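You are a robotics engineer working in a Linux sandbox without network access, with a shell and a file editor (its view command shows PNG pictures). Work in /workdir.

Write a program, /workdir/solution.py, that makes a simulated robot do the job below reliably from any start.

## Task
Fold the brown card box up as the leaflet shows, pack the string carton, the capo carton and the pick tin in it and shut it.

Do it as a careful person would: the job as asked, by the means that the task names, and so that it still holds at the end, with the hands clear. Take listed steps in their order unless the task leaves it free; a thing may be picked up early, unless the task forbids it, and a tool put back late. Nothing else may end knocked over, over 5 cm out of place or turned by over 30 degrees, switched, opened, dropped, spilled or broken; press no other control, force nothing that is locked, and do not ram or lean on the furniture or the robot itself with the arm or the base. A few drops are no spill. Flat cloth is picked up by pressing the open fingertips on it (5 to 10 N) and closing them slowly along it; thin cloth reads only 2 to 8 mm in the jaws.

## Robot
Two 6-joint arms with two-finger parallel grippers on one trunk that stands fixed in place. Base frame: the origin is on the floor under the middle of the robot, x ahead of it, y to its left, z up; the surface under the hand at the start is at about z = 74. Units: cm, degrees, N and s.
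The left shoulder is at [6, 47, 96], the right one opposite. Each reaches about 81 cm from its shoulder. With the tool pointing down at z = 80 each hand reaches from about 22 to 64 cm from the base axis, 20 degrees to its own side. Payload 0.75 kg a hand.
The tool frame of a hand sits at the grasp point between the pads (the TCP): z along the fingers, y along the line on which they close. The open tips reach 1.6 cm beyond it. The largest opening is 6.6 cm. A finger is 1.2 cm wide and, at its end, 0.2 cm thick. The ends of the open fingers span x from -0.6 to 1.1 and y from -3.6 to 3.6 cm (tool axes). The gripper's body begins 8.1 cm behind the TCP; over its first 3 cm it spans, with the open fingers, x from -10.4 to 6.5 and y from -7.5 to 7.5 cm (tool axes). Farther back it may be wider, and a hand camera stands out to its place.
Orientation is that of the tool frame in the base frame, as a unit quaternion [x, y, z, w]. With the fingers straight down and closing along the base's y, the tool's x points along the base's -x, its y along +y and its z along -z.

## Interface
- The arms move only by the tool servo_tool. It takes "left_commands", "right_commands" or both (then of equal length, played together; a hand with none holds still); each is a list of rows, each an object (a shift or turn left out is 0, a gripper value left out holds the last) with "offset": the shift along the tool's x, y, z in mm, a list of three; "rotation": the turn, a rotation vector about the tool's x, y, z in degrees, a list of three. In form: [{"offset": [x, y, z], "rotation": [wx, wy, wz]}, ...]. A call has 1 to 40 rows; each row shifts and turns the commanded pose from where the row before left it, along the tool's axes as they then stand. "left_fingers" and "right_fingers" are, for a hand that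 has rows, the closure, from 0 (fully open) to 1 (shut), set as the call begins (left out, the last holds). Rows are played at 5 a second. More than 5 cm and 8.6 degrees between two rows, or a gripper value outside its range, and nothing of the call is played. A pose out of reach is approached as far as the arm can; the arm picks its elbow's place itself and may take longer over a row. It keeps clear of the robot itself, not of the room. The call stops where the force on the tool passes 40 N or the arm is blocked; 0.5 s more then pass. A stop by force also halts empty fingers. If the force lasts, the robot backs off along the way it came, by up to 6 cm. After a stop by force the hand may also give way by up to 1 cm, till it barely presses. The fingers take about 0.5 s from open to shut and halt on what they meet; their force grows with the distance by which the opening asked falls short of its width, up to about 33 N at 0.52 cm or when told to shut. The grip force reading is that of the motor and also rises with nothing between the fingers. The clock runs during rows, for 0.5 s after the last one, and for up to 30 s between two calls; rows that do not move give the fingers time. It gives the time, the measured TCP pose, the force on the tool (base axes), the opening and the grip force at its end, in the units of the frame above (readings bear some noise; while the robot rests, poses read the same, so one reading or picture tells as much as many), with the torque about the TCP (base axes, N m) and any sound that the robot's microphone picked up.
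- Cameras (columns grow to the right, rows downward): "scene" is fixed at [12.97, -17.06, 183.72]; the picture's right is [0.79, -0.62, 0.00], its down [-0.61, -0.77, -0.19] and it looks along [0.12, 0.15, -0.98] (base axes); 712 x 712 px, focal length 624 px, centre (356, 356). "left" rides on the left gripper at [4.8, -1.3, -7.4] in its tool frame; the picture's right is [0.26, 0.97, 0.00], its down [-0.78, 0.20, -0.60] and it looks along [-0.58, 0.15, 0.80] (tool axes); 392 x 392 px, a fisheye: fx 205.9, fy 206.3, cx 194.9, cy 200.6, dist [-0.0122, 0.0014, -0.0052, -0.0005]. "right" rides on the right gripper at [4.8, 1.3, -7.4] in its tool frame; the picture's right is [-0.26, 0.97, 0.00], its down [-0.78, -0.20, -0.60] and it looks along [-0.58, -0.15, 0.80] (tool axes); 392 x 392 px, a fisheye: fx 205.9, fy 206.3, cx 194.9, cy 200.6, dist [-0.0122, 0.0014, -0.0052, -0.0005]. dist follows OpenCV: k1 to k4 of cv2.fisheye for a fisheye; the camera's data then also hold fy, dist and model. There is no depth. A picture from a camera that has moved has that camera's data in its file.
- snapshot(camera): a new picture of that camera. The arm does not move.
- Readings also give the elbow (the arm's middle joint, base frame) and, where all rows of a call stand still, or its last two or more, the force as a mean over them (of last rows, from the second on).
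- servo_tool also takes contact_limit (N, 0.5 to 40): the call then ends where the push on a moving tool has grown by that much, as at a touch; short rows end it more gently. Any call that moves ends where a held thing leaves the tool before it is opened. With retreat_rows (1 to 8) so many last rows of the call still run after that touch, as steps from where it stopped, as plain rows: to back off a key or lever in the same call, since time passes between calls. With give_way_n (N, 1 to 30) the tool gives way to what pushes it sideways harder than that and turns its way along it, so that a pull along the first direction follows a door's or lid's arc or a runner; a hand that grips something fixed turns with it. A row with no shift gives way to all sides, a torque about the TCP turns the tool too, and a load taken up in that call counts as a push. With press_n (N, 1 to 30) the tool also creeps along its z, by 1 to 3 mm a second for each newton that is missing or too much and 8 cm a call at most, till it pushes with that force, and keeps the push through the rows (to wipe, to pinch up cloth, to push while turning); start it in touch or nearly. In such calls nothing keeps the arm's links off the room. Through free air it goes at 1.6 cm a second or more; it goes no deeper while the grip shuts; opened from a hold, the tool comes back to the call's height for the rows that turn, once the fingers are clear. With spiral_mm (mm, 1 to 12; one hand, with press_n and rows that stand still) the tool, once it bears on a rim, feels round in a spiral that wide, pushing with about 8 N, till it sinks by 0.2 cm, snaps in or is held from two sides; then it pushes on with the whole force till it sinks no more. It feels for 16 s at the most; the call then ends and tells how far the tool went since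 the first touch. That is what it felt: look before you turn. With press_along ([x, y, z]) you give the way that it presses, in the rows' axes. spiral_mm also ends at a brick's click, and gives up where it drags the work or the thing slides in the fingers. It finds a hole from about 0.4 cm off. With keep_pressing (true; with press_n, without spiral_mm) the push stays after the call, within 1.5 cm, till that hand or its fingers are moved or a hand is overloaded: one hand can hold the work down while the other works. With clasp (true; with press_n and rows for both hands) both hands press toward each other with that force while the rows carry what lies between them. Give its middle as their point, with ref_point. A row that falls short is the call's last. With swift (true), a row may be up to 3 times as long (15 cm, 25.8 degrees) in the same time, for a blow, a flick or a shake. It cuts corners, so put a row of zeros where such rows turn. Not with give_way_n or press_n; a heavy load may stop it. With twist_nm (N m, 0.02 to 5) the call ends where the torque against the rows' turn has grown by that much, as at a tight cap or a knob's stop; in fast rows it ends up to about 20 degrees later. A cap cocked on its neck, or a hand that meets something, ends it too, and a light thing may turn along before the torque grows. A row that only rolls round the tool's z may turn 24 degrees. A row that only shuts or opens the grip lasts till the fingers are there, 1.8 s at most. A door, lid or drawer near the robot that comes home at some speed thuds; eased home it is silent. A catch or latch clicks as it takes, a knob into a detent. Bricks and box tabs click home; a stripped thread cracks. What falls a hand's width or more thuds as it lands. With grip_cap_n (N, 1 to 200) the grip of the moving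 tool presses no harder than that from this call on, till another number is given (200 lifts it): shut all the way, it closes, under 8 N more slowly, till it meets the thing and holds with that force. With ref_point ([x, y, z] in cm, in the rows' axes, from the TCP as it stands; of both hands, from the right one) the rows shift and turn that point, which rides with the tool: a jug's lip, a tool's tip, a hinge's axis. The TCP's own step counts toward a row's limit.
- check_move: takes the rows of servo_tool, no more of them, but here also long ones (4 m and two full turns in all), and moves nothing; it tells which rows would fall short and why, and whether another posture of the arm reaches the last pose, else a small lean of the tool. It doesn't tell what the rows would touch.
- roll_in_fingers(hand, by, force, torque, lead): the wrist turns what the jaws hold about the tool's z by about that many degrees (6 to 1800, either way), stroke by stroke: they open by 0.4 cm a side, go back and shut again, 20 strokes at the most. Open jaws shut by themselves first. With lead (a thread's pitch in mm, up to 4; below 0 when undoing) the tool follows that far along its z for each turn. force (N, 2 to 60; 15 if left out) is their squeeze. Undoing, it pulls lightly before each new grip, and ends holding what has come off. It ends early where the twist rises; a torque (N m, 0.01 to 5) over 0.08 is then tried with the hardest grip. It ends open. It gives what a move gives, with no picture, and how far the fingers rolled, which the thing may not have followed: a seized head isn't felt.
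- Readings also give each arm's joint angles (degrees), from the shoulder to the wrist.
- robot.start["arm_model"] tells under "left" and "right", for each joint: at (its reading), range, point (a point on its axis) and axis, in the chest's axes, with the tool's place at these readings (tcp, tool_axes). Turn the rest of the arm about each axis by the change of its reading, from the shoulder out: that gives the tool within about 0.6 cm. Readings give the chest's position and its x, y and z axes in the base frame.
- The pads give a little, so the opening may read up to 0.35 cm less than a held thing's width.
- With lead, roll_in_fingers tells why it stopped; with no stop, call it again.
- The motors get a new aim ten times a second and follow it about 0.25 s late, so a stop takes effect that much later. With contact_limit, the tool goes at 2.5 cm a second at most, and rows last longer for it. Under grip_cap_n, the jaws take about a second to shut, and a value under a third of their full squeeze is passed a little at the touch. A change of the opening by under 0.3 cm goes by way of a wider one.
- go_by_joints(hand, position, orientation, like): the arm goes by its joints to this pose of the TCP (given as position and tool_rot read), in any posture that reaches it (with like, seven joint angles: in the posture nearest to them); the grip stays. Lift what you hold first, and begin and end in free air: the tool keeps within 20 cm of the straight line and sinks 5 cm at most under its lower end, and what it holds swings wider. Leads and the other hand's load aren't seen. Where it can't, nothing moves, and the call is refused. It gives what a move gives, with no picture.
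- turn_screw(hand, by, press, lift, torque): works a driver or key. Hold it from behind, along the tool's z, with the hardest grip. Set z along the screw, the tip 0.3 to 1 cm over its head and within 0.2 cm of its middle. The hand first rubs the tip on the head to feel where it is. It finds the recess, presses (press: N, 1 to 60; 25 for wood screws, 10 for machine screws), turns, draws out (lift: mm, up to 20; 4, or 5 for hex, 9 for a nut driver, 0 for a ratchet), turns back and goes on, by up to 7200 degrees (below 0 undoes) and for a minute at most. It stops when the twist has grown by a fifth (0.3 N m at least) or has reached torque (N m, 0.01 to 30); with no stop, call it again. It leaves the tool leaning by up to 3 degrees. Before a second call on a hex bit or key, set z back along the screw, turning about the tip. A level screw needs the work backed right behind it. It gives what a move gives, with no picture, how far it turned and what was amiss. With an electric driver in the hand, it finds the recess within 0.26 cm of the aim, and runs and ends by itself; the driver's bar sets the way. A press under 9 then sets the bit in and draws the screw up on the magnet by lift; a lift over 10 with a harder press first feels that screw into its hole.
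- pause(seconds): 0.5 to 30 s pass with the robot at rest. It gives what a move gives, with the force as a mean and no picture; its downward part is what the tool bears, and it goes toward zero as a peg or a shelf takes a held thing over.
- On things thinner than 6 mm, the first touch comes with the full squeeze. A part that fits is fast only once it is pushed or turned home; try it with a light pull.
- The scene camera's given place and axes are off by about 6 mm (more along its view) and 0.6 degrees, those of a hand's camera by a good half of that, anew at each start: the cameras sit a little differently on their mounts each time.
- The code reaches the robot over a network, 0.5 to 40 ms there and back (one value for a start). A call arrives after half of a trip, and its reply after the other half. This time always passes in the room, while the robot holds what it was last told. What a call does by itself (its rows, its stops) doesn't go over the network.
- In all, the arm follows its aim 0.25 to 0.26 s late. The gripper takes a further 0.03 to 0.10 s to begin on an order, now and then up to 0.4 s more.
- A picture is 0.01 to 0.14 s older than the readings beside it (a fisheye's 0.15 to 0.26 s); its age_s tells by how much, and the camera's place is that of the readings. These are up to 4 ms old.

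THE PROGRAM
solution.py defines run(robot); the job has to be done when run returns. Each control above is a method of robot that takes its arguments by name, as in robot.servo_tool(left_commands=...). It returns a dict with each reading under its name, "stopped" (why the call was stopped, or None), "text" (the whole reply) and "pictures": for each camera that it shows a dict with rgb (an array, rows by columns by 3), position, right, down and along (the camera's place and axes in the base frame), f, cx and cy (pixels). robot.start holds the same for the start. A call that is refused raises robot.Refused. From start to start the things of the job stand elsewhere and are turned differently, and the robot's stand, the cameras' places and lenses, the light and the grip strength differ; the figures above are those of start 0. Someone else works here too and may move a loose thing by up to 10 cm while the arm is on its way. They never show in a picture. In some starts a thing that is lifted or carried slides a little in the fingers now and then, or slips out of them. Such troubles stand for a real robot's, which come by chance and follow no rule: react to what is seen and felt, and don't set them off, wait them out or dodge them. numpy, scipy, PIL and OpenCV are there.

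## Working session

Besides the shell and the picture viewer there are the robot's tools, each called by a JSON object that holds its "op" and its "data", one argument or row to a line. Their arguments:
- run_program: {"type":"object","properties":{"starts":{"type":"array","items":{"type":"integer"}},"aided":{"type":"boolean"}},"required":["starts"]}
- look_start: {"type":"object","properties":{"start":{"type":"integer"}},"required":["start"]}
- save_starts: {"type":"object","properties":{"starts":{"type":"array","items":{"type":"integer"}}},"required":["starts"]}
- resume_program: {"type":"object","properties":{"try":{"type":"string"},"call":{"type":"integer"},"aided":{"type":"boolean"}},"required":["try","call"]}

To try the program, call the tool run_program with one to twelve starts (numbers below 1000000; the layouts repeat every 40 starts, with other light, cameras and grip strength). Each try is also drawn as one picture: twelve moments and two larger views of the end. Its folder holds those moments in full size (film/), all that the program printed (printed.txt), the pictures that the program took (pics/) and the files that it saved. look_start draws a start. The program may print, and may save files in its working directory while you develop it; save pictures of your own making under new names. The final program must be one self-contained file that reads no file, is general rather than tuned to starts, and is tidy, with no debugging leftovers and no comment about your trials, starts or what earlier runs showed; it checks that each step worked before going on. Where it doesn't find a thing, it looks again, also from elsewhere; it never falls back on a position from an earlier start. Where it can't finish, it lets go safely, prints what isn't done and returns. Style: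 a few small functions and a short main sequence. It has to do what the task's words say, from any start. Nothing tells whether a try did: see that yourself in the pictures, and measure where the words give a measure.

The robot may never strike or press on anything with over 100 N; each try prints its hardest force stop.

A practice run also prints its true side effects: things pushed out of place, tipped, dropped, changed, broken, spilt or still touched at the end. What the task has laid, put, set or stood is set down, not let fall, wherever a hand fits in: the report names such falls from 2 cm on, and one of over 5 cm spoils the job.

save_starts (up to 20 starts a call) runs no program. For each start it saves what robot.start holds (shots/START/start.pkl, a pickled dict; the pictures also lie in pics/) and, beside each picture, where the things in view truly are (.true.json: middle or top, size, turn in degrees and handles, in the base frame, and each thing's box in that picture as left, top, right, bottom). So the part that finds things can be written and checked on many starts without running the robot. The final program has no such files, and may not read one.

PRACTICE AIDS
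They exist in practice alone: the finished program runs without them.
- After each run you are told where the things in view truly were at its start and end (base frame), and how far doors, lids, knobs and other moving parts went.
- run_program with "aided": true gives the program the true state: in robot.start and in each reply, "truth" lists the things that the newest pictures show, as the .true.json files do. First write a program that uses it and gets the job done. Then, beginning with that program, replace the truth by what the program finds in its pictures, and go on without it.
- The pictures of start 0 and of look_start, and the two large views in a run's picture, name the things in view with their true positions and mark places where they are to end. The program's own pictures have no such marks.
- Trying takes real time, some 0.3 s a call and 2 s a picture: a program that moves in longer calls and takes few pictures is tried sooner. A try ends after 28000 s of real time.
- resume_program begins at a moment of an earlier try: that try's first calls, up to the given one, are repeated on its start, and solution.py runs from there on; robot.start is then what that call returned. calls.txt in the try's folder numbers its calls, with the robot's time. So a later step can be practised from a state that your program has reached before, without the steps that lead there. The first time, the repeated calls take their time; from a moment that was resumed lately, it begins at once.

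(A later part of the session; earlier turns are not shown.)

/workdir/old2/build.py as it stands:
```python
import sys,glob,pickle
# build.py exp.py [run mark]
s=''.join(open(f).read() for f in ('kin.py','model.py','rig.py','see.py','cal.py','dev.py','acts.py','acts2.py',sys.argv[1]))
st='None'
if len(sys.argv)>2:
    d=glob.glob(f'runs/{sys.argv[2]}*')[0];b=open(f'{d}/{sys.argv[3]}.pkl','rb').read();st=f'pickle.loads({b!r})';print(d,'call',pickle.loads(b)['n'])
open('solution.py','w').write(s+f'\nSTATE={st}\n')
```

```bash
cd /workdir; cat src/b_see.py; cat src/z_dev.py; cat B L; sed -n 345,360p src/c_job.py
```

```text
# ---------------------------------------------------------------- seeing

class Picture:
    def __init__(self, cam, pose):
        self.cam, self.pose, self.tinted = cam, pose, {}
        self.rgb = cv2.GaussianBlur(cam["rgb"].astype(np.float32), (0, 0), 0.7)
        self.fisheye = cam.get("model") == "fisheye"

    @property
    def eye(self):
        return self.pose[:3, 3]

    def pixels(self, points):
        cam, (x, y, z) = self.cam, np.moveaxis(apply(np.linalg.inv(self.pose), points), -1, 0)
        if self.fisheye:
            r = np.hypot(x, y) + 1e-9
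            t = np.minimum(np.arctan2(r, z), 1.4)
            scale = t * np.polyval([*cam["dist"][::-1], 1], t * t) / r
        else:
            scale = 1 / np.maximum(z, 1)
        return np.stack([cam["cx"] + cam["f"] * scale * x, cam["cy"] + cam.get("fy", cam["f"]) * scale * y], -1)

    def shows(self, points):
        uv, size = self.pixels(points), np.array(self.rgb.shape[1::-1])
        inside = ((uv > 3) & (uv < size - 4)).all(-1)
        return inside & (np.linalg.norm(uv / size - 0.5, axis=-1) < 0.53) if self.fisheye else inside

    def sample(self, tint, points):
        if tint not in self.tinted:
            self.tinted[tint] = np.float32(tint(*np.moveaxis(self.rgb, -1, 0)))
        return cv2.remap(self.tinted[tint], np.float32(self.pixels(points)), None, cv2.INTER_LINEAR)


def grid(x, y, z):
    return np.stack(np.meshgrid(x, y, [z], indexing="ij"), -1)[:, :, 0]


class Thing:
    """Hinged slabs on the table. parts: name -> (parent, point on the hinge, hinge axis, convex outline)."""

    def __init__(self, parts, thickness, tint):
        self.parts, self.half, self.tint = parts, thickness / 2, tint
        self.pose, self.angles = frame(origin=(38, 0, TABLE + self.half)), dict.fromkeys(parts, 0.0)
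        self.bounds, rim = [], []
        for i, (*_, outline) in enumerate(parts.values()):
            corners = np.pad(np.array(outline, float), ((0, 0), (0, 1)))
            sides = np.roll(corners, -1, 0) - corners
            normals = unit(np.cross(sides, UP))
            normals *= np.sign(dot(normals, corners - corners.mean(0)))[:, None]
            self.bounds.append((normals, dot(normals, corners)))
            for corner, side, normal in zip(corners, sides, normals):
                n = int(np.linalg.norm(side) / 0.5)
                rim += [(i, corner + side * (k + 0.5) / n, normal) for k in range(n)]
        self.part, self.rim, self.normals = map(np.array, zip(*rim))

    def frames(self, **angles):
        """Each part's frame, with the hinges at their known angles or at those given."""
        F, angles = {None: self.pose}, {**self.angles, **angles}
        for name, (parent, point, axis, _) in self.parts.items():
            R, pivot = turn(angles[name] * np.array([*axis, 0])), np.array([*point, 0])
            F[name] = F[parent] @ frame(R, pivot - R @ pivot)
        return {name: F[name] for name in self.parts}

    def placed(self, part, local):
        T = np.array(list(self.frames().values()))[part]
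        return dot(T[:, :3, :3], local[:, None]) + T[:, :3, 3]

    def silhouette(self, eye):
        """The rim points that stand against the table as seen from the eye: part, own place, place, outward way."""
        F = np.array(list(self.frames().values()))
        R, middle = F[self.part, :3, :3], self.placed(self.part, self.rim)
        normal, up, view = dot(R, self.normals[:, None]), R[:, :, 2], eye - middle
        face = -self.half * np.sign(dot(view, normal) * dot(view, up))[:, None]
        points = middle + face * up
        out = unit(np.cross(eye - points, np.cross(up, normal)))
        out *= np.sign(dot(out, 0.5 * normal + face * up))[:, None]
        clear = np.ones(len(points), bool)
        for G, (normals, limits) in zip(np.linalg.inv(F), self.bounds):
            for beside in (0.05, 0.55):
                start, ray = apply(G, eye), (points + beside * out - eye) @ G[:3, :3].T
                hit = start - ray * (start[2] / ray[:, 2:])
                clear &= (hit @ normals.T > limits).any(1) | (start[2] * ray[:, 2] > 0)
        return self.part[clear], (self.rim + face * UP)[clear], points[clear], out[clear]


def steps_down(picture, thing, reach):
    """Looks across the silhouette for the strongest step down of the thing's tint, within so many pixels."""
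    part, local, points, out = thing.silhouette(picture.eye)
    pixel = out * np.linalg.norm(points - picture.eye, axis=1, keepdims=True) / picture.cam["f"]
    offsets = np.arange(-reach, reach + 0.1, 0.25)
    profile = picture.sample(thing.tint, points[:, None] + pixel[:, None] * offsets[:, None])
    drop = profile[:, :-8] - profile[:, 8:]
    edge = points + pixel * offsets[4:-4][drop.argmax(1), None]
    planes = unit(np.cross(np.cross(points - picture.eye, out), edge - picture.eye)) @ picture.pose[:3, :3]
    shown = picture.shows(points) & picture.shows(edge)
    return drop.max(1)[shown], (part[shown], local[shown], planes[shown])


def find_edges(picture, thing, reach):
    drop, edges = steps_down(picture, thing, reach if picture.fisheye else max(3, reach / 2))
    return [e[drop > 15] for e in edges]


def misfit(picture, thing, edges):
    """How many pixels each rim point lies off the plane through the camera and the edge that was found for it."""
    part, local, planes = edges
    return picture.cam["f"] * dot(planes, unit(apply(np.linalg.inv(picture.pose), thing.placed(part, local))))


def fit(thing, pictures, change, spread, reaches=(16, 8, 4, 3)):
    """Finds the change, of about the given spread, that lays the silhouette on the edges. Gives those that agree."""
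    def errors(v):
        change(v)
        return np.concatenate([misfit(picture, thing, e) for picture, e in zip(pictures, edges)] + [v / spread])
    v = np.zeros(len(spread))
    for reach in reaches:
        edges = [find_edges(picture, thing, reach) for picture in pictures]
        v = least_squares(errors, v, loss="cauchy", f_scale=reach / 6, xtol=1e-3, ftol=1e-4).x
        change(v)
    return [[e[np.abs(misfit(picture, thing, found)) < 1] for e in found] for picture, found in zip(pictures, edges)]


def fit_thing(thing, pictures, hinges=()):
    """Refines the thing's place and these hinges' angles; gives the number of edges that agree."""
    pose, angles = thing.pose, thing.angles

    def change(v):
        thing.pose = slid(pose, v)
        thing.angles = {**angles, **{name: angles[name] + a for name, a in zip(hinges, v[3:])}}
    return sum(len(part) for part, *_ in fit(thing, pictures, change, np.array([0.5, 0.5, 1.5] + [2.0] * len(hinges))))


def fit_camera(thing, picture, spread=(10, 1)):
    pose = picture.pose

    def change(v):
        picture.pose = pose @ nudge(v)
    return fit(thing, [picture], change, np.repeat(spread, 3), (20, 12, 6, 4, 3))[0]


def search(thing, picture, radius, yaws, cell=0.5):
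    """Moves the thing to where its silhouette best matches the picture, within a radius and among these turns."""
    start, size, n = thing.pose, int((np.abs(thing.rim).max() + 4) / cell), int(radius / cell)
    span = cell * np.arange(-size - n, size + n + 1)
    table = grid(start[0, 3] + span, start[1, 3] + span, TABLE)
    slope = np.stack(np.gradient(cv2.GaussianBlur(picture.sample(thing.tint, table), (0, 0), 1.2), cell), -1)
    slope *= (cv2.erode(np.uint8(picture.shows(table)), np.ones((7, 7))) / (np.linalg.norm(slope, axis=-1) + 8))[..., None]
    found = []
    for yaw in yaws:
        thing.pose = slid(start, (0, 0, yaw))
        *_, points, out = thing.silhouette(picture.eye)
        cast = picture.eye + (points - picture.eye) * (TABLE - picture.eye[2]) / (points[:, 2:] - picture.eye[2])
        at = np.round((cast - start[:3, 3])[:, :2] / cell).astype(int)
        kept = np.abs(at).max(1) <= size
        template = np.zeros((2 * size + 1, 2 * size + 1, 2), np.float32)
        np.add.at(template, tuple(at[kept].T + size), -unit(out[kept, :2]))
        score = cv2.matchTemplate(np.float32(slope), template, cv2.TM_CCORR)
        found.append((score.max(), *cell * (np.array(np.unravel_index(score.argmax(), score.shape)) - n), yaw))
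    thing.pose = slid(start, max(found)[1:])


def support(thing, pictures):
    return sum(np.sum(np.tanh(steps_down(picture, thing, 3)[0] / 30) - 0.3) for picture in pictures)


# ---------------------------------------------------------------- the things

def mirrored(points):
    return list(points) + [(-x, y) for x, y in points[::-1]]


def blank_panels():
    """The flat blank: x across it, toward the robot once it is placed, and y toward the lid."""
    panels = {"base": (None, (0, 0), (1, 0), mirrored([(9.65, -8.65), (9.65, 8.65)])),
              "front": ("base", (-5, -8.65), (-1, 0), mirrored([(9.78, -13.97), (9.78, -8.65)])),
              "top": ("front", (0, -13.97), (-1, 0), mirrored([(9.38, -14.62), (9.38, -13.97)])),
              "inner": ("top", (-5, -14.62), (-1, 0), mirrored([(9.1, -19.87), (9.38, -14.62)])),
              "back": ("base", (0, 8.65), (1, 0), mirrored([(9.78, 8.65), (9.78, 13.96)])),
              "lid": ("back", (0, 13.96), (1, 0), mirrored([(9.2, 13.96), (9.2, 30.26)])),
              "flap": ("lid", (0, 30.26), (1, 0), mirrored([(8.8, 30.26), (7.6, 34.75)]))}
    side = [(9.65, -8.31), (15, -8.31), (15, 8.31), (9.65, 8.31)]
    ear = [(10.02, 8.31), (14.82, 8.31), (14.82, 12.35), (13.85, 14.3), (10.02, 14.3)]
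    wing = [(9.2, 14.6), (10.8, 15.3), (12.05, 16.55), (13.05, 18.1), (13.78, 19.7), (13.78, 27.8), (9.2, 29.65)]
    for s, where in ((1, "near"), (-1, "far")):
        panels[f"{where} side"] = ("base", (9.65 * s, -5.5), (0, -s), [(x * s, y) for x, y in side])
        panels[f"{where} wing"] = ("lid", (9.2 * s, 25.5), (0, -s), [(x * s, y) for x, y in wing])
        for e, end in ((-1, "front"), (1, "back")):
            panels[f"{where} {end} ear"] = (f"{where} side", (9.65 * s, 8.31 * e), (e, 0), [(x * s, y * e) for x, y in ear])
    return panels


def brown(r, g, b):
    return 1.25 * r - b


def vivid(r, g, b):
    top = np.maximum(np.maximum(r, g), b)
    return 100 * np.log(2 * top - np.minimum(np.minimum(r, g), b) + 30)


def purple(r, g, b):
    return (b > 1.3 * g + 10) & (r > 1.08 * g)


def green(r, g, b):
    return (g > 1.25 * r + 8) & (g > 0.95 * b)


def red(r, g, b):
    return (r > 1.5 * g + 15) & (r > 1.5 * b) & (g < 1.35 * b + 10)


class Item(Thing):
    """A thing to pack, gripped across its own y. spot: its place in the box."""

    def __init__(self, name, colour, outline, spot):
        super().__init__({name: (None, (0, 0), (1, 0), outline)}, 1.7, vivid)
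        self.name, self.colour, self.spot = name, colour, spot
        self.length, self.width = np.ptp(outline, axis=0)
        self.round = self.length - self.width < 0.5

    @property
    def place(self):
        return self.pose[:3, 3]

    def patches(self, picture, cell=0.5):
        """Places on the table that show the thing's colour, the strongest first."""
        table = grid(np.arange(18, 78, cell), np.arange(-68, 68, cell), TABLE + self.half)
        share = picture.sample(self.colour, table) * picture.shows(table)
        blob = cv2.GaussianBlur(share, (0, 0), 1.5 / cell) - cv2.GaussianBlur(share, (0, 0), 4 / cell)
        peaks = (blob == cv2.dilate(blob, np.ones((15, 15)))) & (blob > 0.02)
        return table[peaks][np.argsort(-blob[peaks])[:3]]

    def locate(self, picture):
        """Looks for the thing's shape where its colour shows."""
        known = self.pose
        for place in self.patches(picture):
            self.pose = frame(origin=place)
            search(self, picture, 3.5, [0] if self.round else range(0, 180, 6), cell=0.3)
            if fit_thing(self, [picture]) > 0.55 * len(self.rim):
                return True
        self.pose = known
        return False


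def goods():
    return [Item("string carton", purple, mirrored([(4.75, -2.5), (4.75, 2.5)]), (3.0, 3.0)),
            Item("capo carton", green, mirrored([(4.25, -2.0), (4.25, 2.0)]), (3.0, -3.1)),
            Item("pick tin", red, [2.6 * np.array(cs(a)) for a in range(0, 360, 15)], (-5.2, 0))]


# ================= development harness =================
import pickle, sys, time, traceback
np.set_printoptions(precision=2, suppress=True, linewidth=220)
def log(*a, f='log.txt'):
    with open(f, 'a') as h: print(*a, file=h)
def brief(*a): log(*a); log(*a, f='brief.txt')
NAMES = {'right side':'near side','left side':'far side','right front ear':'near front ear','left front ear':'far front ear','right back ear':'near back ear','left back ear':'far back ear','front wall':'front','wall top':'top','inner wall':'inner','back wall':'back','lid':'lid','lid flap':'flap','right lid wing':'near wing','left lid wing':'far wing'}
def abbr(k): return ''.join(w[0] for w in k.split()) if ' ' in k else k
class Spy:
    def __init__(s, robot):
        s.robot, s.n, s.Refused, s.start, s.ang, s.things, s.last, s.box, s.t = robot, 0, robot.Refused, robot.start, {}, {}, {}, None, 0
        s.note(robot.start)
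    def note(s, r):
        s.r = r; s.t = r.get('t', s.t)
        for t in r.get('truth', []):
            s.things[t['name']] = t
            if t['name'] == 'brown card box': s.box = (*t['centre'][:2], t['yaw'] % 360, t['tilt'])
        for t in r.get('truth', []):
            k = NAMES.get(t['name'][15:])
            if k and s.box:
                if not 90 < s.box[2] < 270: k = k.replace('near', 'X').replace('far', 'near').replace('X', 'far')
                s.ang[k] = t['now']
    def __getattr__(s, name):
        def call(**k):
            s.n += 1
            try: r = getattr(s.robot, name)(**k)
            except s.Refused as e: brief('  ! refused', s.n, name, str(e)[:200]); raise
            s.note(r)
            for l in r['text'].split('\n'):
                if any(w in l for w in ('stopped', 'reach', 'sound', 'hear', 'click', 'clear', 'left the')): brief('  !', s.n, l[:200])
            return r
        return call
    def news(s):
        d = {abbr(k): round(v) for k, v in s.ang.items() if abs(v - s.last.get(k, 0)) > 1}
        s.last.update({k: v for k, v in s.ang.items() if abbr(k) in d})
        o = ' '.join(f'{k}={v}' for k, v in d.items())
        if s.box and s.box != s.last.get('box'): o += ' box(%.1f,%.1f,%.0f,%.0f)' % s.box; s.last['box'] = s.box
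        for k in ('string carton', 'capo carton', 'pick tin'):
            t = s.things.get(k)
            if t and np.linalg.norm(np.array(t['centre']) - s.last.get(k, 0)) > 0.3:
                s.last[k] = np.array(t['centre']); o += f" {k[:4]}{s.last[k]}y{t['yaw']:.0f}" + (f"t{t['tilt']:.0f}" if t.get('tilt') else '')
        return o
def caller():
    fs = [f for f in traceback.extract_stack()[:-2] if f.name not in ('play', 'move', 'travel', 'grip', '<lambda>', 'logged_look', 'confirm')]
    return f'{fs[-1].name}:{fs[-1].lineno}'
_play = Rig.play
def play(job, rows, **o):
    try: _play(job, rows, **o)
    finally:
        S = job.robot; B = job.box.pose; out = f'{S.n} {caller()} '
        for a in rows:
            T = np.linalg.inv(B) @ a.pose
            tips = [apply(T, TIP + [0, e * a.width / 2, 0]) for e in ((1, -1) if a.width > 1 else (0,))]
            out += f"{a.side[0].upper()}{''.join(map(str, tips))} e{B[:3,:3].T @ (a.pose - a.aim)[:3,3]} F{(B[:3,:3].T @ S.r[a.side + '_wrist_force']).round().astype(int)} w{a.width:.2f}/{a.squeeze:.0f} "
        log(out.replace('  ', ' ').replace('[ ', '[').replace(' ]', ']'), S.news())
Rig.play = play
_picture = Rig.picture
def picture(job, arm=None):
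    p = _picture(job, arm)
    if not hasattr(p, 'n'): p.n = job.robot.n; p.name = arm.side if arm else 'scene'; POSES[p.n] = (p.name, p.pose, job.box.pose, dict(job.box.angles), dict(job.robot.ang)); pickle.dump(POSES, open('poses.pkl', 'wb'))
    return p
POSES = {}
Rig.picture = picture
_look, _locate_box, _locate = look, locate_box, Item.locate
def locate_box(box, pictures, hinges):
    box.count = _locate_box(box, pictures, hinges); return box.count
def logged_look(job, arm, states=({},)):
    before = job.box.pose; t0 = time.process_time()
    try: _look(job, arm, states)
    finally:
        S, B = job.robot, job.box.pose
        err = np.array([B[0,3]-S.box[0], B[1,3]-S.box[1], (heading(B[:,1])-90-S.box[2]+180)%360-180]) if S.box else ''
        (brief if states[0] else log)(f'{S.n} LOOK {caller()} n={job.box.count} moved{slide(before, B)} err{err}', *(f'{abbr(k)} {job.box.angles[k]:.1f}/{S.ang.get(k, -1):.1f}' for k in states[0]), f'cpu{time.process_time()-t0:.1f}', S.news())
look = logged_look
def locate(item, picture):
    ok = _locate(item, picture); t = SPY[0].things.get(item.name)
    log(f'{picture.n} locate {item.name} {picture.name} {ok}', *((item.place, round(heading(item.pose[:,0])), 'err', item.place[:2] - t['centre'][:2] if t else '', round((heading(item.pose[:,0]) - t['yaw'] + 90) % 180 - 90) if t else '') if ok else ()))
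    return ok
Item.locate = locate
_back_off = back_off
def back_off(job):
    e = sys.exc_info(); brief('  SNAG', job.robot.n, repr(e[1])[:150], [f'{f.name}:{f.lineno}' for f in traceback.extract_tb(e[2])[1:4]])
    job.snags += 1
    if job.snags > MAX_SNAGS: raise Unfinished('dev: too many snags')
    _back_off(job)
SPY = []
def run(robot):
    if STATE: robot.start['pictures'] = {k: dict(position=[0,0,0], right=[1,0,0], down=[0,1,0], along=[0,0,1]) for k in (*SIGN, 'scene')}
    S = Spy(robot); SPY.append(S); job = Job(S); job.snags = 0; first = 0
    if STATE:
        for a, d in zip(job.arms, STATE['arms']): a.__dict__.update(d); a.read(robot.start)
        job.box.pose, job.box.angles, job.scene_pose, first, S.n, S.box = STATE['pose'], STATE['angles'], STATE['scene'], STATE['next'], STATE['n'], S.box or STATE['box']
        S.ang = {**STATE['ang'], **S.ang}
        for it, p in zip(job.goods, STATE['goods']): it.pose = p
        job.lead, job.rear = job.arms if STATE['lead'] == 'left' else job.arms[::-1]
        if FIRST is not None: first = FIRST; job.box.angles.update({k: v for k, v in S.ang.items() if abs(v - job.box.angles[k]) > 8})
    t0 = time.time()
    try:
        for i, step in list(enumerate(plan(job)))[first:LAST + 1]:
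            log(f'--- {i}', step[0].__name__, *[getattr(a, 'name', a) for a in step[1:]])
            attempt(job, *step)
            pickle.dump(dict(arms=[a.__dict__ for a in job.arms], pose=job.box.pose, angles=job.box.angles, scene=job.scene_pose, next=i + 1, n=S.n, ang=S.ang, box=S.box, goods=[it.pose for it in job.goods], lead=job.lead.side), open(f'mark{i}.pkl', 'wb'))
            brief(f'DONE {i}', step[0].__name__, *[getattr(a, 'name', a) for a in step[1:]], f'call {S.n} t{S.t:.0f} real{time.time()-t0:.0f}')
            if i == 0: brief(*(f'{a.offset} {a.shift}' for a in job.arms))
    except Unfinished as e:
        brief('UNFINISHED', e)
    S.snapshot(camera='scene')
    brief('END', ' '.join(f'{abbr(k)}={v:.0f}' for k, v in S.ang.items() if abs(v) > 0.5))
#!/bin/bash
# B [n]: briefs of the last n runs
for d in $(ls -d runs/* | tail -${1:-1}); do echo "== $d"; cut -c1-200 $d/brief.txt; done
#!/bin/bash
# L [run] [step]: the log of one step
d=$(ls -d runs/${1}* | tail -1)
if [ -n "$2" ]; then awk -v s="$2" '/^--- /{on=($2==s)} on' $d/log.txt; else cat $d/log.txt; fi | cut -c1-230
    """Rolls the pinched panel up about the pressed fingertip, so that it stays lifted enough for a finger."""
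    for _ in range(3):
        pinch_rim(job, arm, name)
        (H, length), half = crease(job.box, name), arm.width / 2
        u, _, h = apply(np.linalg.inv(H) @ arm.pose, TIP) + [-half, 0, 0.08]
        path = [(stance(arm, H, u, h, roll, -half), -18 * UP - 5 * H[:3, 0])
                for roll in (-np.degrees(0.31 / length), *np.linspace(0, 37, 6))]
        job.move({arm: path[:1]}, wait=0.2)
        with suppress(Slip):
            job.move({arm: path[:1] * 2 + path}, pace=0.8, wait=3, jaws={arm: length - 1.2}, grip_cap_n=14)
        held = arm.squeeze > 2
        job.move({arm: [(arm.aim, -3 * UP)]}, jaws={arm: arm.width + 0.6})
        job.rise(arm, by=4)
        job.box.angles[name] = 18 if held else 8
        if held:
            return
```

```bash
cd /workdir; ./L 063 8 | cut -c1-220 | head -90
```

```text
--- 8 fold_up near wing
358 withdraw:605 R[4.86 26.65 23.95][3.85 33.19 23.96] e[-0.07 -0.02 0.1] F[-2 0 -2] w6.61/0  
360 LOOK shift_box:775 n=429 moved[ 0.04 -0.   -0.11] err[-0.43 -0.39  0.13] cpu1.7 
361 slide_box:759 L[-0.61 -4.58 1.07] e[-0.6 -0.08 -0.07] F[-1 2 2] w0.00/16 R[0.  26.21 1.18] e[0.  0.2 0.04] F[-1 -1 3] w0.01/12  
363 LOOK slide_box:760 n=250 moved[-0.05  0.03  0.11] err[-0.48 -0.36  0.24] cpu2.6 
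364 press:316 L[-0.47 -4.72 0.14] e[-0.4 -0.23 0.] F[6 -6 9] w0.00/16 R[0.06 26.31 0.15] e[0.07 0.28 0.01] F[0 0 11] w0.01/11  
365 press:319 L[-0.48 -4.71 0.13] e[-0.01 0.01 -0.01] F[9 -7 15] w0.00/16 R[0.06 26.31 0.14] e[-0.  0.01 -0.01] F[-2 -3 12] w0.01/12  
366 drag:752 L[1.35 -2.67 0.14] e[-0.08 0.45 -0.] F[-10  5  3] w0.00/15 R[-5.61 26.94 0.11] e[0.32 -0.09 -0.05] F[12 3 18] w0.01/12   box(40.3,1.3,181,0)
368 LOOK slide_box:766 n=205 moved[ 1.82  0.44 -5.31] err[-0.48 -0.36 -0.31] cpu2.7 
369 drag:752 L[3.67 -3.47 0.13] e[-0.34 0.23 -0.01] F[-10  4  8] w0.00/15 R[-0.94 26.83 0.17] e[0.22 -0.06 0.02] F[9 1 11] w0.01/12   box(39.6,1.0,184,0)
371 LOOK slide_box:766 n=197 moved[ 1.09  0.13 -2.32] err[-0.51 -0.37 -0.32] cpu2.9 
372 drag:752 L[3.71 -3.88 0.13] e[-0.6  0.11 -0.01] F[-11  5  9] w0.00/15 R[-0.37 26.6  0.14] e[0.13 -0.05 -0.01] F[-2 -3 8] w0.01/11   box(39.2,1.0,185,0)
374 LOOK slide_box:766 n=217 moved[ 0.73  0.06 -1.41] err[-0.47 -0.44 -0.41] cpu3.5 
375 rise:324 L[3.47 -3.91 1.85] e[0.19 0.06 -0.28] F[-1 -1 -4] w0.00/15 R[-0.41 26.49 2.28] e[-0.1 -0.08 0.14] F[-3 -3 -4] w0.01/12   box(39.1,0.9,185,0)
376 withdraw:605 L[5.96 -26.71 24.45] e[-0.62 0.33 0.59] F[-5 6 1] w0.00/16 R[10.95 26.58 24.34] e[0.05 -0.19 0.48] F[-2 1 -4] w0.01/12  
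377 pinch_rim:908 R[14.87 25.56 6.99][8.25 25.55 6.97] e[0.06 0.05 -0.02] F[0 -1 2] w6.62/0  
379 LOOK pinch_rim:909 n=552 moved[-0.15 -0.05  0.23] err[-0.53 -0.38 -0.18] cpu1.9 
380 pinch_rim:912 R[14.53 25.79 0.83][8.79 25.82 1.02] e[0.11 0.3 0.09] F[-2 1 4] w5.74/0  
381 settle:313 R[14.25 25.39 0.74][8.51 25.39 0.96] e[-0.15 -0.11 0.02] F[2 4 3] w5.74/0  
382 settle:313 R[14.57 25.57 0.58][8.84 25.56 0.79] e[0.17 0.06 -0.15] F[-4 -2 -3] w5.74/0  
383 settle:313 R[14.38 25.37 0.92][8.65 25.33 1.12] e[-0.02 -0.15 0.19] F[1 0 -5] w5.74/0  
384 press:316 R[14.23 25.28 -0.08][8.46 25.26 0.16] e[-0.18 -0.22 0.01] F[2 0 3] w5.77/0   box(39.0,0.9,185,0)
385 press:319 R[14.16 25.27 -0.09][8.45 25.27 0.15] e[-0.04 0.  -0.01] F[4 3 14] w5.71/0  
386 pinch_rim:915 R[13.66 25.24 -0.06][8.85 25.22 0.14] e[-0.09 -0.04 -0.] F[4 3 13] w4.81/9   box(39.1,0.9,185,0)
387 prise:927 R[13.62 25.27 -0.1][9.14 25.27 0.18] e[0.12 -0.22 0.09] F[1 -6 11] w4.49/2  
388 prise:929 R[11.96 25.39 2.17][9.43 25.36 0.27] e[-0.07 -0.13 -0.34] F[7 0 12] w3.17/0   box(39.2,0.9,186,0)
389 prise:931 R[12.31 25.37 2.5][9.47 25.34 0.29] e[0.11 -0.14 -0.18] F[2 1 4] w3.60/0  
390 rise:324 R[12.29 25.26 6.6][9.32 25.21 4.31] e[-0.08 -0.12 0.06] F[-6 -3 -4] w3.75/0  
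391 pinch_rim:908 R[14.54 25.32 7.12][7.95 25.29 7.11] e[-0.25 -0.19 0.11] F[-1 -1 3] w6.59/0  
393 LOOK pinch_rim:909 n=571 moved[0.11 0.   0.79] err[-0.51 -0.38 -0.39] cpu2.3 
394 pinch_rim:912 R[14.22 25.41 0.74][8.49 25.4  0.95] e[-0.19 -0.09 0.02] F[0 -1 3] w5.73/0  
395 settle:313 R[14.28 25.56 0.67][8.55 25.56 0.89] e[-0.12 0.06 -0.05] F[-3 -1 -1] w5.73/0  
396 settle:313 R[14.5 25.52 0.74][8.77 25.54 0.94] e[0.09 0.03 0.01] F[-5 -3 -4] w5.73/0  
397 press:316 R[14.57 25.59 -0.09][8.83 25.63 0.13] e[0.16 0.1 -0.01] F[0 2 10] w5.74/0  
398 press:319 R[14.56 25.58 -0.12][8.84 25.62 0.11] e[0.  -0.02 -0.03] F[-1 1 13] w5.73/0  
399 pinch_rim:915 R[13.94 25.55 -0.05][9.32 25.61 0.15] e[-0.07 -0.03 0.03] F[0 2 12] w4.62/4   box(39.1,0.9,185,0)
400 prise:927 R[13.93 25.55 -0.15][9.43 25.6  0.16] e[0.06 0.08 0.03] F[-1 -2 15] w4.51/2  
401 prise:929 R[12.4 25.54 2.16][9.86 25.54 0.27] e[-0.02 0.02 -0.3] F[6 0 11] w3.16/0   box(39.1,1.0,186,0)
402 prise:931 R[12.74 25.51 2.51][9.88 25.52 0.32] e[0.14 0.01 -0.11] F[0 -1 4] w3.61/0  
403 rise:324 R[13.06 25.81 6.61][10.09 25.82 4.33] e[0.27 0.28 0.05] F[-2 -2 -5] w3.74/0  
404 pinch_rim:908 R[14.87 25.42 6.89][8.3 25.44 6.94] e[0.11 -0.08 -0.09] F[-1 0 3] w6.57/0  
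406 LOOK pinch_rim:909 n=543 moved[-0.05  0.11  0.18] err[-0.46 -0.37 -0.21] cpu1.8 
407 pinch_rim:912 R[14.77 25.61 0.65][8.98 25.61 0.85] e[0.33 0.11 -0.08] F[-1 1 3] w5.79/0  
408 settle:313 R[14.39 25.41 0.7][8.61 25.36 0.92] e[-0.03 -0.11 -0.02] F[4 2 2] w5.79/0  
409 settle:313 R[14.4 25.47 0.72][8.61 25.48 0.93] e[-0.03 -0.03 -0.01] F[-3 -2 -2] w5.79/0  
410 press:316 R[14.4 25.56 -0.01][8.64 25.62 0.18] e[-0.03 0.08 0.05] F[2 1 8] w5.76/0  
411 press:319 R[14.4 25.54 -0.04][8.65 25.62 0.16] e[0.01 -0.01 -0.02] F[2 0 8] w5.76/0  
412 pinch_rim:915 R[13.86 25.59 0.01][9.12 25.66 0.16] e[-0.03 0.03 0.] F[0 -2 11] w4.74/7   box(39.1,0.9,186,0)
413 prise:927 R[13.84 25.63 -0.11][9.3 25.69 0.17] e[0.07 0.15 0.03] F[1 -2 12] w4.55/4  
414 prise:929 R[12.21 25.61 2.2][9.71 25.63 0.3] e[-0.06 0.1 -0.35] F[9 2 13] w3.14/0   box(39.2,1.0,186,0)
415 prise:931 R[12.54 25.59 2.51][9.7 25.62 0.31] e[0.08 0.09 -0.2] F[-5 -3 3] w3.60/0   box(39.2,1.1,186,0)
416 rise:324 R[12.56 25.66 6.77][9.57 25.7  4.46] e[-0.05 0.07 0.2] F[-5 -3 -4] w3.78/0  
  SNAG 416 Snag("the near wing can't be lifted") ['fold_up:975', 'prise:936']
UNFINISHED dev: too many snags
END front=90 ns=89 top=79 nfe=90 fs=89 inner=100 ffe=90 nbe=89 fw=96 fbe=87
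```

```bash
cd /workdir; ./L 063 7 | cut -c1-200 | head -50; cat build.py; ls runs | tail -8
```

```text
--- 7 fold_up far wing
315 LOOK shift_box:775 n=419 moved[ 0.   -0.   -0.01] err[-0.51 -0.36 -0.51] cpu1.6 
316 slide_box:759 L[-0.13 -4.49 1.11] e[-0.12 -0.  -0.03] F[-1 1 2] w0.00/16 R[0.  26.19 0.96] e[0.  0.18 -0.18] F[-1 -1 2] w0.02/16  
318 LOOK slide_box:760 n=266 moved[-0.04 -0.    0.08] err[-0.55 -0.36 -0.43] cpu3.1 
319 press:316 L[0.08 -4.66 0.14] e[0.12 -0.15 0.] F[3 -3 7] w0.00/16 R[0.05 26.33 0.15] e[0.05 0.33 0.01] F[4 5 11] w0.02/15  
320 press:319 L[0.07 -4.66 0.13] e[-0.01 0.01 -0.01] F[-2 0 12] w0.00/16 R[0.05 26.34 0.14] e[-0.  0.01 -0.01] F[2 1 13] w0.02/15  
321 drag:752 L[-0.01 -4.48 0.13] e[-0.09 -0.14 -0.01] F[5 -9 8] w0.00/16 R[-0.89 26.53 0.14] e[0.35 -0.13 -0.02] F[12 2 23] w0.02/15   box(39.3,2.3,173,0)
323 LOOK slide_box:766 n=221 moved[ 0.06  0.15 -0.88] err[-0.54 -0.35  0.12] cpu2.6 
324 rise:324 L[0.35 -4.16 2.36] e[0.26 0.47 0.23] F[-3 3 -4] w0.00/15 R[-0.41 26.54 2.09] e[-0.45 0.15 -0.05] F[-1 0 -5] w0.02/16   box(39.3,2.3,174,0)
325 withdraw:605 L[11.63 -23.64 23.89] e[-0.06 0.18 0.03] F[-5 4 2] w0.00/16 R[5.11 29.6 24.18] e[-0.12 -0.19 0.32] F[-1 0 -4] w0.02/15  
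326 pinch_rim:908 R[-8.1 25.58 6.79][-14.65 25.59  6.76] e[0.11 0.07 -0.23] F[4 3 2] w6.55/0  
328 LOOK pinch_rim:909 n=525 moved[ 0.06 -0.1   0.13] err[-0.48 -0.45 -0.75] cpu2.0 
329 pinch_rim:912 R[-8.7 25.39 0.83][-14.47 25.39  0.63] e[-0.04 -0.11 -0.11] F[6 4 3] w5.77/0  
330 settle:313 R[-8.68 25.52 0.87][-14.44 25.51  0.65] e[-0.03 0.01 -0.07] F[-5 -4 -4] w5.77/0  
331 press:316 R[-8.49 25.72 0.16][-14.24 25.68 -0.09] e[0.17 0.2 0.] F[3 1 6] w5.76/0  
332 press:319 R[-8.49 25.72 0.15][-14.21 25.68 -0.12] e[0.01 -0.  -0.02] F[-4 -5 11] w5.73/0  
333 pinch_rim:915 R[-8.68 25.72 0.13][-13.67 25.69 -0.12] e[0.18 0.01 -0.03] F[-3 -2 12] w5.00/11  
334 prise:927 R[-9.14 25.69 0.13][-13.67 25.68 -0.17] e[-0.23 0.18 0.06] F[0 4 21] w4.54/2  
335 prise:929 R[-8.8 25.69 0.24][-12.13 25.75  2.74] e[0.2 0.2 -0.1] F[-1 1 24] w4.16/10  fw=40 box(39.2,2.4,172,0)
336 prise:931 R[-8.79 25.71 0.26][-12.44 25.67  3.01] e[0.05 0.17 0.04] F[-1 0 6] w4.57/0  fw=18
337 rise:324 R[-8.55 25.97 4.11][-12.37 25.91  6.93] e[0.15 0.23 -0.12] F[-2 -3 -5] w4.75/0  
338 fold_up:977 R[-8.03 25.62 8.15][-14.64 25.6  8.18] e[-0.05 0.1  0.17] F[7 2 2] w6.61/0  
339 hold:900 L[3.23 16.32 1.17] e[0.24 -0.19 0.03] F[7 -10  4] w0.00/15  
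340 settle:313 L[3.28 16.36 0.85] e[0.27 -0.12 -0.28] F[10 -11  4] w0.00/16  
341 settle:313 L[2.9 16.54 1.04] e[-0.09 0.04 -0.1] F[4 -6 1] w0.00/16  
342 press:316 L[2.83 16.6  0.21] e[-0.16 0.09 0.07] F[6 -8 7] w0.00/15   box(39.2,2.3,172,0)
343 press:319 L[2.72 16.73 0.13] e[-0.12 0.13 -0.08] F[8 -9 26] w0.00/16   box(39.3,2.1,172,0)
345 LOOK fold_up:979 n=461 moved[-0.05 -0.1  -1.18] err[-0.53 -0.35  0.07] cpu1.4 
346 push_over:949 R[-7.85 25.63 0.71][-14.46 25.57  0.71] e[-0.13 0.1  0.11] F[-1 0 3] w6.61/0  
347 push_over:950 R[0.38 25.72 1.38][-6.23 25.74 1.38] e[-0.22 0.23 -0.] F[-3 1 5] w6.61/0  fw=160 box(39.4,2.0,172,0)
348 settle:313 R[0.4 25.7  1.35][-6.21 25.74 1.35] e[-0.2  0.22 -0.03] F[-4 0 5] w6.61/0  
349 settle:313 R[0.55 25.69 1.25][-6.06 25.71 1.27] e[-0.05 0.2 -0.12] F[-7 -1 3] w6.61/0  fw=162
350 settle:313 R[0.8 25.59 1.37][-5.81 25.52 1.34] e[0.19 0.04 -0.02] F[0 4 -1] w6.61/0  
351 push_over:952 R[0.79 25.5  1.44][-5.82 25.42 1.4] e[0.17 -0.05 0.04] F[-1 3 -1] w6.61/0  
352 push_over:954 R[-5.29 25.62 3.53][-11.9  25.6  3.56] e[-0.05 0.11 0.07] F[7 3 2] w6.61/0  fw=96 box(39.5,2.0,172,0)
353 rise:324 R[-5.4 25.7  7.51][-12.01 25.65  7.56] e[-0.11 0.06 -0.01] F[0 0 -4] w6.61/0  
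354 rise:324 L[2.19 16.59 1.66] e[-0.17 -0.21 -0.49] F[-4 4 -5] w0.00/16   box(39.4,2.3,171,0)
355 gauge:994 R[3.14 26.03 12.38][-3.47 26.01 12.41] e[-0.15 0.02 0.4] F[0 1 -3] w6.61/0 L[11.62 -23.72 24.18] e[-0.54 0.08 0.32] F[-5 4 2] w0.00/16  
357 LOOK gauge:995 n=494 moved[ 0.16  0.17 -0.83] err[-0.47 -0.38  0.25] fw 97.4/95.8 cpu3.2 
DONE 7 fold_up far wing call 357 t746 real240
# build.py final | build.py dev [last=N] [snags=N] [from=RUN:MARK] [x=extra.py]
import sys,glob,pickle
o=dict(a.split('=') for a in sys.argv[2:])
s=''.join(open('src/'+f).read() for f in ('a_kin.py','b_see.py','c_job.py'))
if sys.argv[1]=='dev':
    s+=open('src/z_dev.py').read();st='None'
    if 'from' in o:
        r,m=o['from'].split(':');d=glob.glob(f'runs/{r}*')[0];b=open(f'{d}/mark{m}.pkl','rb').read();st=f'pickle.loads({b!r})';print(d,'call',pickle.loads(b)['n'])
    s+=f"\nSTATE={st}\nLAST={o.get('last',99)}\nFIRST={o.get('first')}\nMAX_SNAGS={o.get('snags',6)}\n"
    if 'x' in o: s+=open(o['x']).read()
open('solution.py','w').write(s);compile(s,'solution.py','exec')
056_start32
057_start32
058_start32
059_start32
060_start32
061_start32
062_start32
063_start32
```

```bash
cd /workdir; ./L 063 6 | cut -c1-200 | awk '$1>=245' | grep -v settle | head -70
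```

```text
248 withdraw:605 L[12.33 -23.84 23.81] e[0.39 0.04 -0.04] F[-7 3 1] w0.02/16  
250 LOOK shift_box:775 n=436 moved[-0.16  0.27  0.49] err[-0.51 -0.36 -0.62] cpu1.0 
250 LOOK close_front:1123 n=430 moved[ 0.  0. -0.] err[-0.51 -0.35 -0.63] front -0.1/-0.0 top -0.0/-0.1 inner -0.1/0.1 cpu1.8 
251 pinch_rim:908 L[-4.67 -20.6  6.47][-4.69 -14.04  6.42] e[0.3 -0.06 -0.56] F[6 -2 2] w6.57/0  
253 LOOK pinch_rim:909 n=313 moved[-0.02 -0.03  0.  ] err[-0.53 -0.39 -0.62] cpu1.1 
254 pinch_rim:912 L[-4.86 -20.23  0.45][-4.89 -13.66  0.67] e[0.13 0.34 -0.28] F[-1 2 2] w6.57/0  
257 press:316 L[-4.82 -20.68 -0.1][-4.85 -14.12  0.14] e[0.17 -0.11 -0.01] F[4 -1 7] w6.57/0  
258 press:319 L[-4.83 -20.67 -0.13][-4.86 -14.12  0.12] e[-0.01 -0.  -0.03] F[0 1 13] w6.56/0  
259 pinch_rim:915 L[-4.87 -20.21 -0.13][-4.9 -14.44  0.11] e[-0.05 0.06 -0.03] F[1 1 12] w5.77/13  nfe=89 box(38.8,2.4,173,0)
260 prise:927 L[-4.88 -20.18 -0.18][-4.91 -14.73  0.11] e[0.1 -0.13 0.06] F[-2 -3 26] w5.46/8  
261 prise:929 L[-4.92 -18.94  3.27][-4.95 -14.99  0.33] e[0.04 -0.24 -0.] F[8 -11 24] w4.92/11  top=3 inner=37 ffe=102 box(38.8,2.3,173,0)
262 prise:931 L[-4.94 -18.96  3.41][-4.96 -14.74  0.19] e[0.04 -0.11 -0.01] F[0 0 8] w5.31/0  top=0 inner=16 ffe=111
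263 rise:324 L[-4.79 -19.11  7.32][-4.78 -14.74  3.98] e[0.15 -0.07 -0.16] F[-2 2 -4] w5.50/0  ffe=89 box(38.8,2.2,173,0)
264 close_front:1126 L[-5.14 -25.14  9.15][-5.21 -18.52  9.16] e[-0.16 -0.18 0.16] F[-9 4 -2] w6.62/0  
265 hold:900 R[-0.06 4.51 1.04] e[-0.06 0.  -0.1] F[3 5 3] w0.02/15  
266 press:316 R[-0.2  4.34 0.21] e[-0.19 -0.15 0.07] F[4 8 9] w0.02/16   box(38.9,2.3,173,0)
267 press:319 R[-0.22 4.23 0.15] e[-0.03 -0.11 -0.06] F[4 8 27] w0.02/16   box(38.9,2.4,173,0)
269 LOOK close_front:1128 n=299 moved[ 0.14  0.1  -0.08] err[-0.49 -0.38 -0.7 ] cpu1.7 
270 scoop_front:1050 L[-4.95 -21.9  0.51] e[0.07 -0.25 0.02] F[7 -1 4] w0.00/3  
271 scoop_front:1052 L[-5.24 -9.42 8.57] e[-0.23 -0.05 0.21] F[7 -4 4] w0.00/3  front=71 top=10 inner=36 box(38.9,2.5,173,0)
272 scoop_front:1053 L[-5.07 -18.55 11.45] e[-0.07 -0.26 -0.04] F[0 0 -5] w0.00/3  front=34 top=1 inner=19
273 close_front:1131 L[-5.13 -20.88  9.19][-5.12 -16.23 13.84] e[-0.12 -0.26 0.03] F[0 0 -4] w6.57/0   box(39.0,2.5,173,0)
275 LOOK close_front:1132 n=340 moved[ 0.04  0.06 -0.01] err[-0.55 -0.42 -0.72] front 32.6/34.2 top -0.1/1.4 inner 24.5/19.3 cpu4.5 
276 crease_inner_wall:1063 L[-0.17 -20.73  8.14][-0.15 -15.22 11.73] e[-0.15 0.06 0.01] F[-8 1 -3] w6.57/0  
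277 crease_inner_wall:1064 L[0.07 -18.   3.46][0.04 -12.49  7.03] e[0.06 -0.26 0.02] F[5 -2 3] w6.57/0  
279 crease_inner_wall:1066 L[-0.14 -14.99  5.22] e[-0.12 -0.01 -0.01] F[6 -2 2] w0.21/20  
280 crease_inner_wall:1068 L[-0.13 -13.43  2.34] e[-0.15 -0.32 -0.18] F[7 -8 4] w0.21/20  front=5 top=10 inner=113
281 crease_inner_wall:1069 L[-0.17 -13.12  5.49] e[-0.18 -0.19 -0.26] F[3 -2 -4] w0.21/20  front=34 top=3 inner=69
282 crease_inner_wall:1070 L[-0.21 -14.34  6.01][-0.22 -11.42  5.22] e[-0.22 0.04 -0.13] F[-3 2 -4] w3.02/0  front=27 top=1 inner=65
283 crease_inner_wall:1071 L[-4.94 -20.99  9.51][-4.93 -18.37 11.] e[0.07 -0.02 0.26] F[-1 0 3] w3.02/0  front=24 inner=63
284 roll_over_ears:1085 L[-4.83 -18.54  1.58][-4.82 -15.96  5.89] e[0.18 -0.03 -0.18] F[6 1 3] w5.02/0  
285 roll_over_ears:1086 L[-5.35 -9.63 4.03][-5.34 -7.05 8.44] e[-0.33 -0.5 -0.09] F[6 -5 -2] w5.11/2  front=81
286 roll_over_ears:1089 L[-5.08 -9.05 4.01][-5.08 -5.32 7.13] e[-0.07 -0.02 -0.16] F[0 -3 -3] w4.86/1  front=90 inner=72
287 roll_over_ears:1089 L[-5.05 -8.98 3.95][-5.04 -4.87 5.91] e[-0.04 0.02 -0.02] F[7 -5 3] w4.56/0  top=5 inner=87
288 roll_over_ears:1089 L[-5.12 -8.92 3.64][-5.15 -4.88 4.39] e[-0.13 0.06 0.36] F[8 -8 5] w4.11/1  top=8 inner=107 ffe=90
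289 roll_over_ears:1089 L[-5.26 -8.94 2.97][-5.28 -5.35 3.25] e[-0.26 0.04 0.38] F[9 -10  7] w3.60/2  top=9 inner=122
290 roll_over_ears:1089 L[-5.33 -8.91 2.45][-5.34 -5.68 2.47] e[-0.31 0.15 0.67] F[9 -11 10] w3.23/5  top=12 inner=129
291 roll_over_ears:1089 L[-5.33 -8.9  2.44][-5.34 -6.23 2.45] e[-0.31 0.22 0.95] F[-6 2 8] w2.67/10  top=19
292 roll_over_ears:1089 L[-5.32 -8.89 2.41][-5.32 -6.94 2.43] e[-0.28 0.27 0.93] F[-1 -2 1] w1.95/17  top=31 inner=127
293 roll_over_ears:1089 L[-5.32 -8.9  2.4][-5.31 -7.39 2.42] e[-0.28 0.39 0.92] F[-8 3 4] w1.51/14  top=41 fs=87 inner=125
294 roll_over_ears:1091 L[-5.33 -8.88 2.37][-5.33 -7.82 2.37] e[-0.3  0.19 0.88] F[1 -4 2] w1.06/20  top=49
295 roll_over_ears:1095 L[-5.33 -8.92 2.38][-5.33 -7.8  2.38] e[0.  -0.01 0.01] F[0 1 -4] w1.12/9  top=51 inner=123
296 rise:324 R[-0.18 4.15 7.24] e[-0.02 -0.12 0.08] F[0 0 -5] w0.02/15   box(39.0,2.5,172,0)
297 press_tabs_home:1104 R[6.85 -6.96 7.24] e[-0.14 0.03 0.05] F[3 11 1] w0.02/16  top=53
299 LOOK press_tabs_home:1106 n=390 moved[ 0.08  0.06 -0.13] err[-0.47 -0.36  0.16] cpu1.7 
300 press_tabs_home:1107 R[6.73 -7.89 6.62] e[-0.26 0.16 0.02] F[4 13 0] w0.02/15   box(39.1,2.5,172,0)
304 press_tabs_home:1110 R[6.82 -8.01 5.68] e[-0.18 0.03 0.18] F[2 5 8] w0.02/15  top=54 inner=121 box(39.1,2.5,172,1)
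305 press_tabs_home:1110 R[6.8 -8.16 5.62] e[-0.2 -0.11 0.12] F[2 9 16] w0.02/16  top=56 back=-2
306 press_tabs_home:1110 R[6.79 -8.19 5.58] e[-0.21 -0.13 0.08] F[3 6 22] w0.02/15  top=59 inner=120 box(39.0,2.5,172,2)
307 press_tabs_home:1110 R[6.79 -8.17 5.55] e[-0.22 -0.11 0.05] F[0 1 27] w0.02/16  top=62 inner=118 box(39.0,2.6,172,1)
308 press_tabs_home:1110 R[6.78 -8.06 5.36] e[-0.22 -0.01 -0.14] F[4 11 32] w0.02/15  top=81 fs=89 inner=100
309 rise:324 R[6.7 -8.12 6.69] e[-0.08 -0.07 -0.16] F[-2 -5 -4] w0.02/16  back=0 box(39.1,2.6,172,0)
310 press_tabs_home:1116 R[4.28 29.9 24.] e[-0.18 -0.14 0.14] F[-4 -4 1] w0.02/15   box(39.1,2.5,172,0)
311 close_front:1138 L[-5.38 -11.66  2.47][-5.4 -5.07 2.51] e[-0.14 -0.08 0.12] F[0 0 0] w6.59/0  top=79
312 rise:324 L[-5.4 -11.73  9.46][-5.44 -5.14 9.51] e[-0.03 -0.07 -0.] F[1 0 -4] w6.59/0  
313 withdraw:605 L[12.26 -26.65 24.21][11.36 -20.12 24.25] e[-0.03 0.07 0.37] F[-6 5 0] w6.59/0  
315 LOOK close_front:1141 n=416 moved[ 0.06  0.   -0.65] err[-0.51 -0.36 -0.5 ] front 91.6/89.6 top 80.0/79.3 inner 100.0/99.8 cpu3.8 
DONE 6 close_front call 315 t652 real160
```

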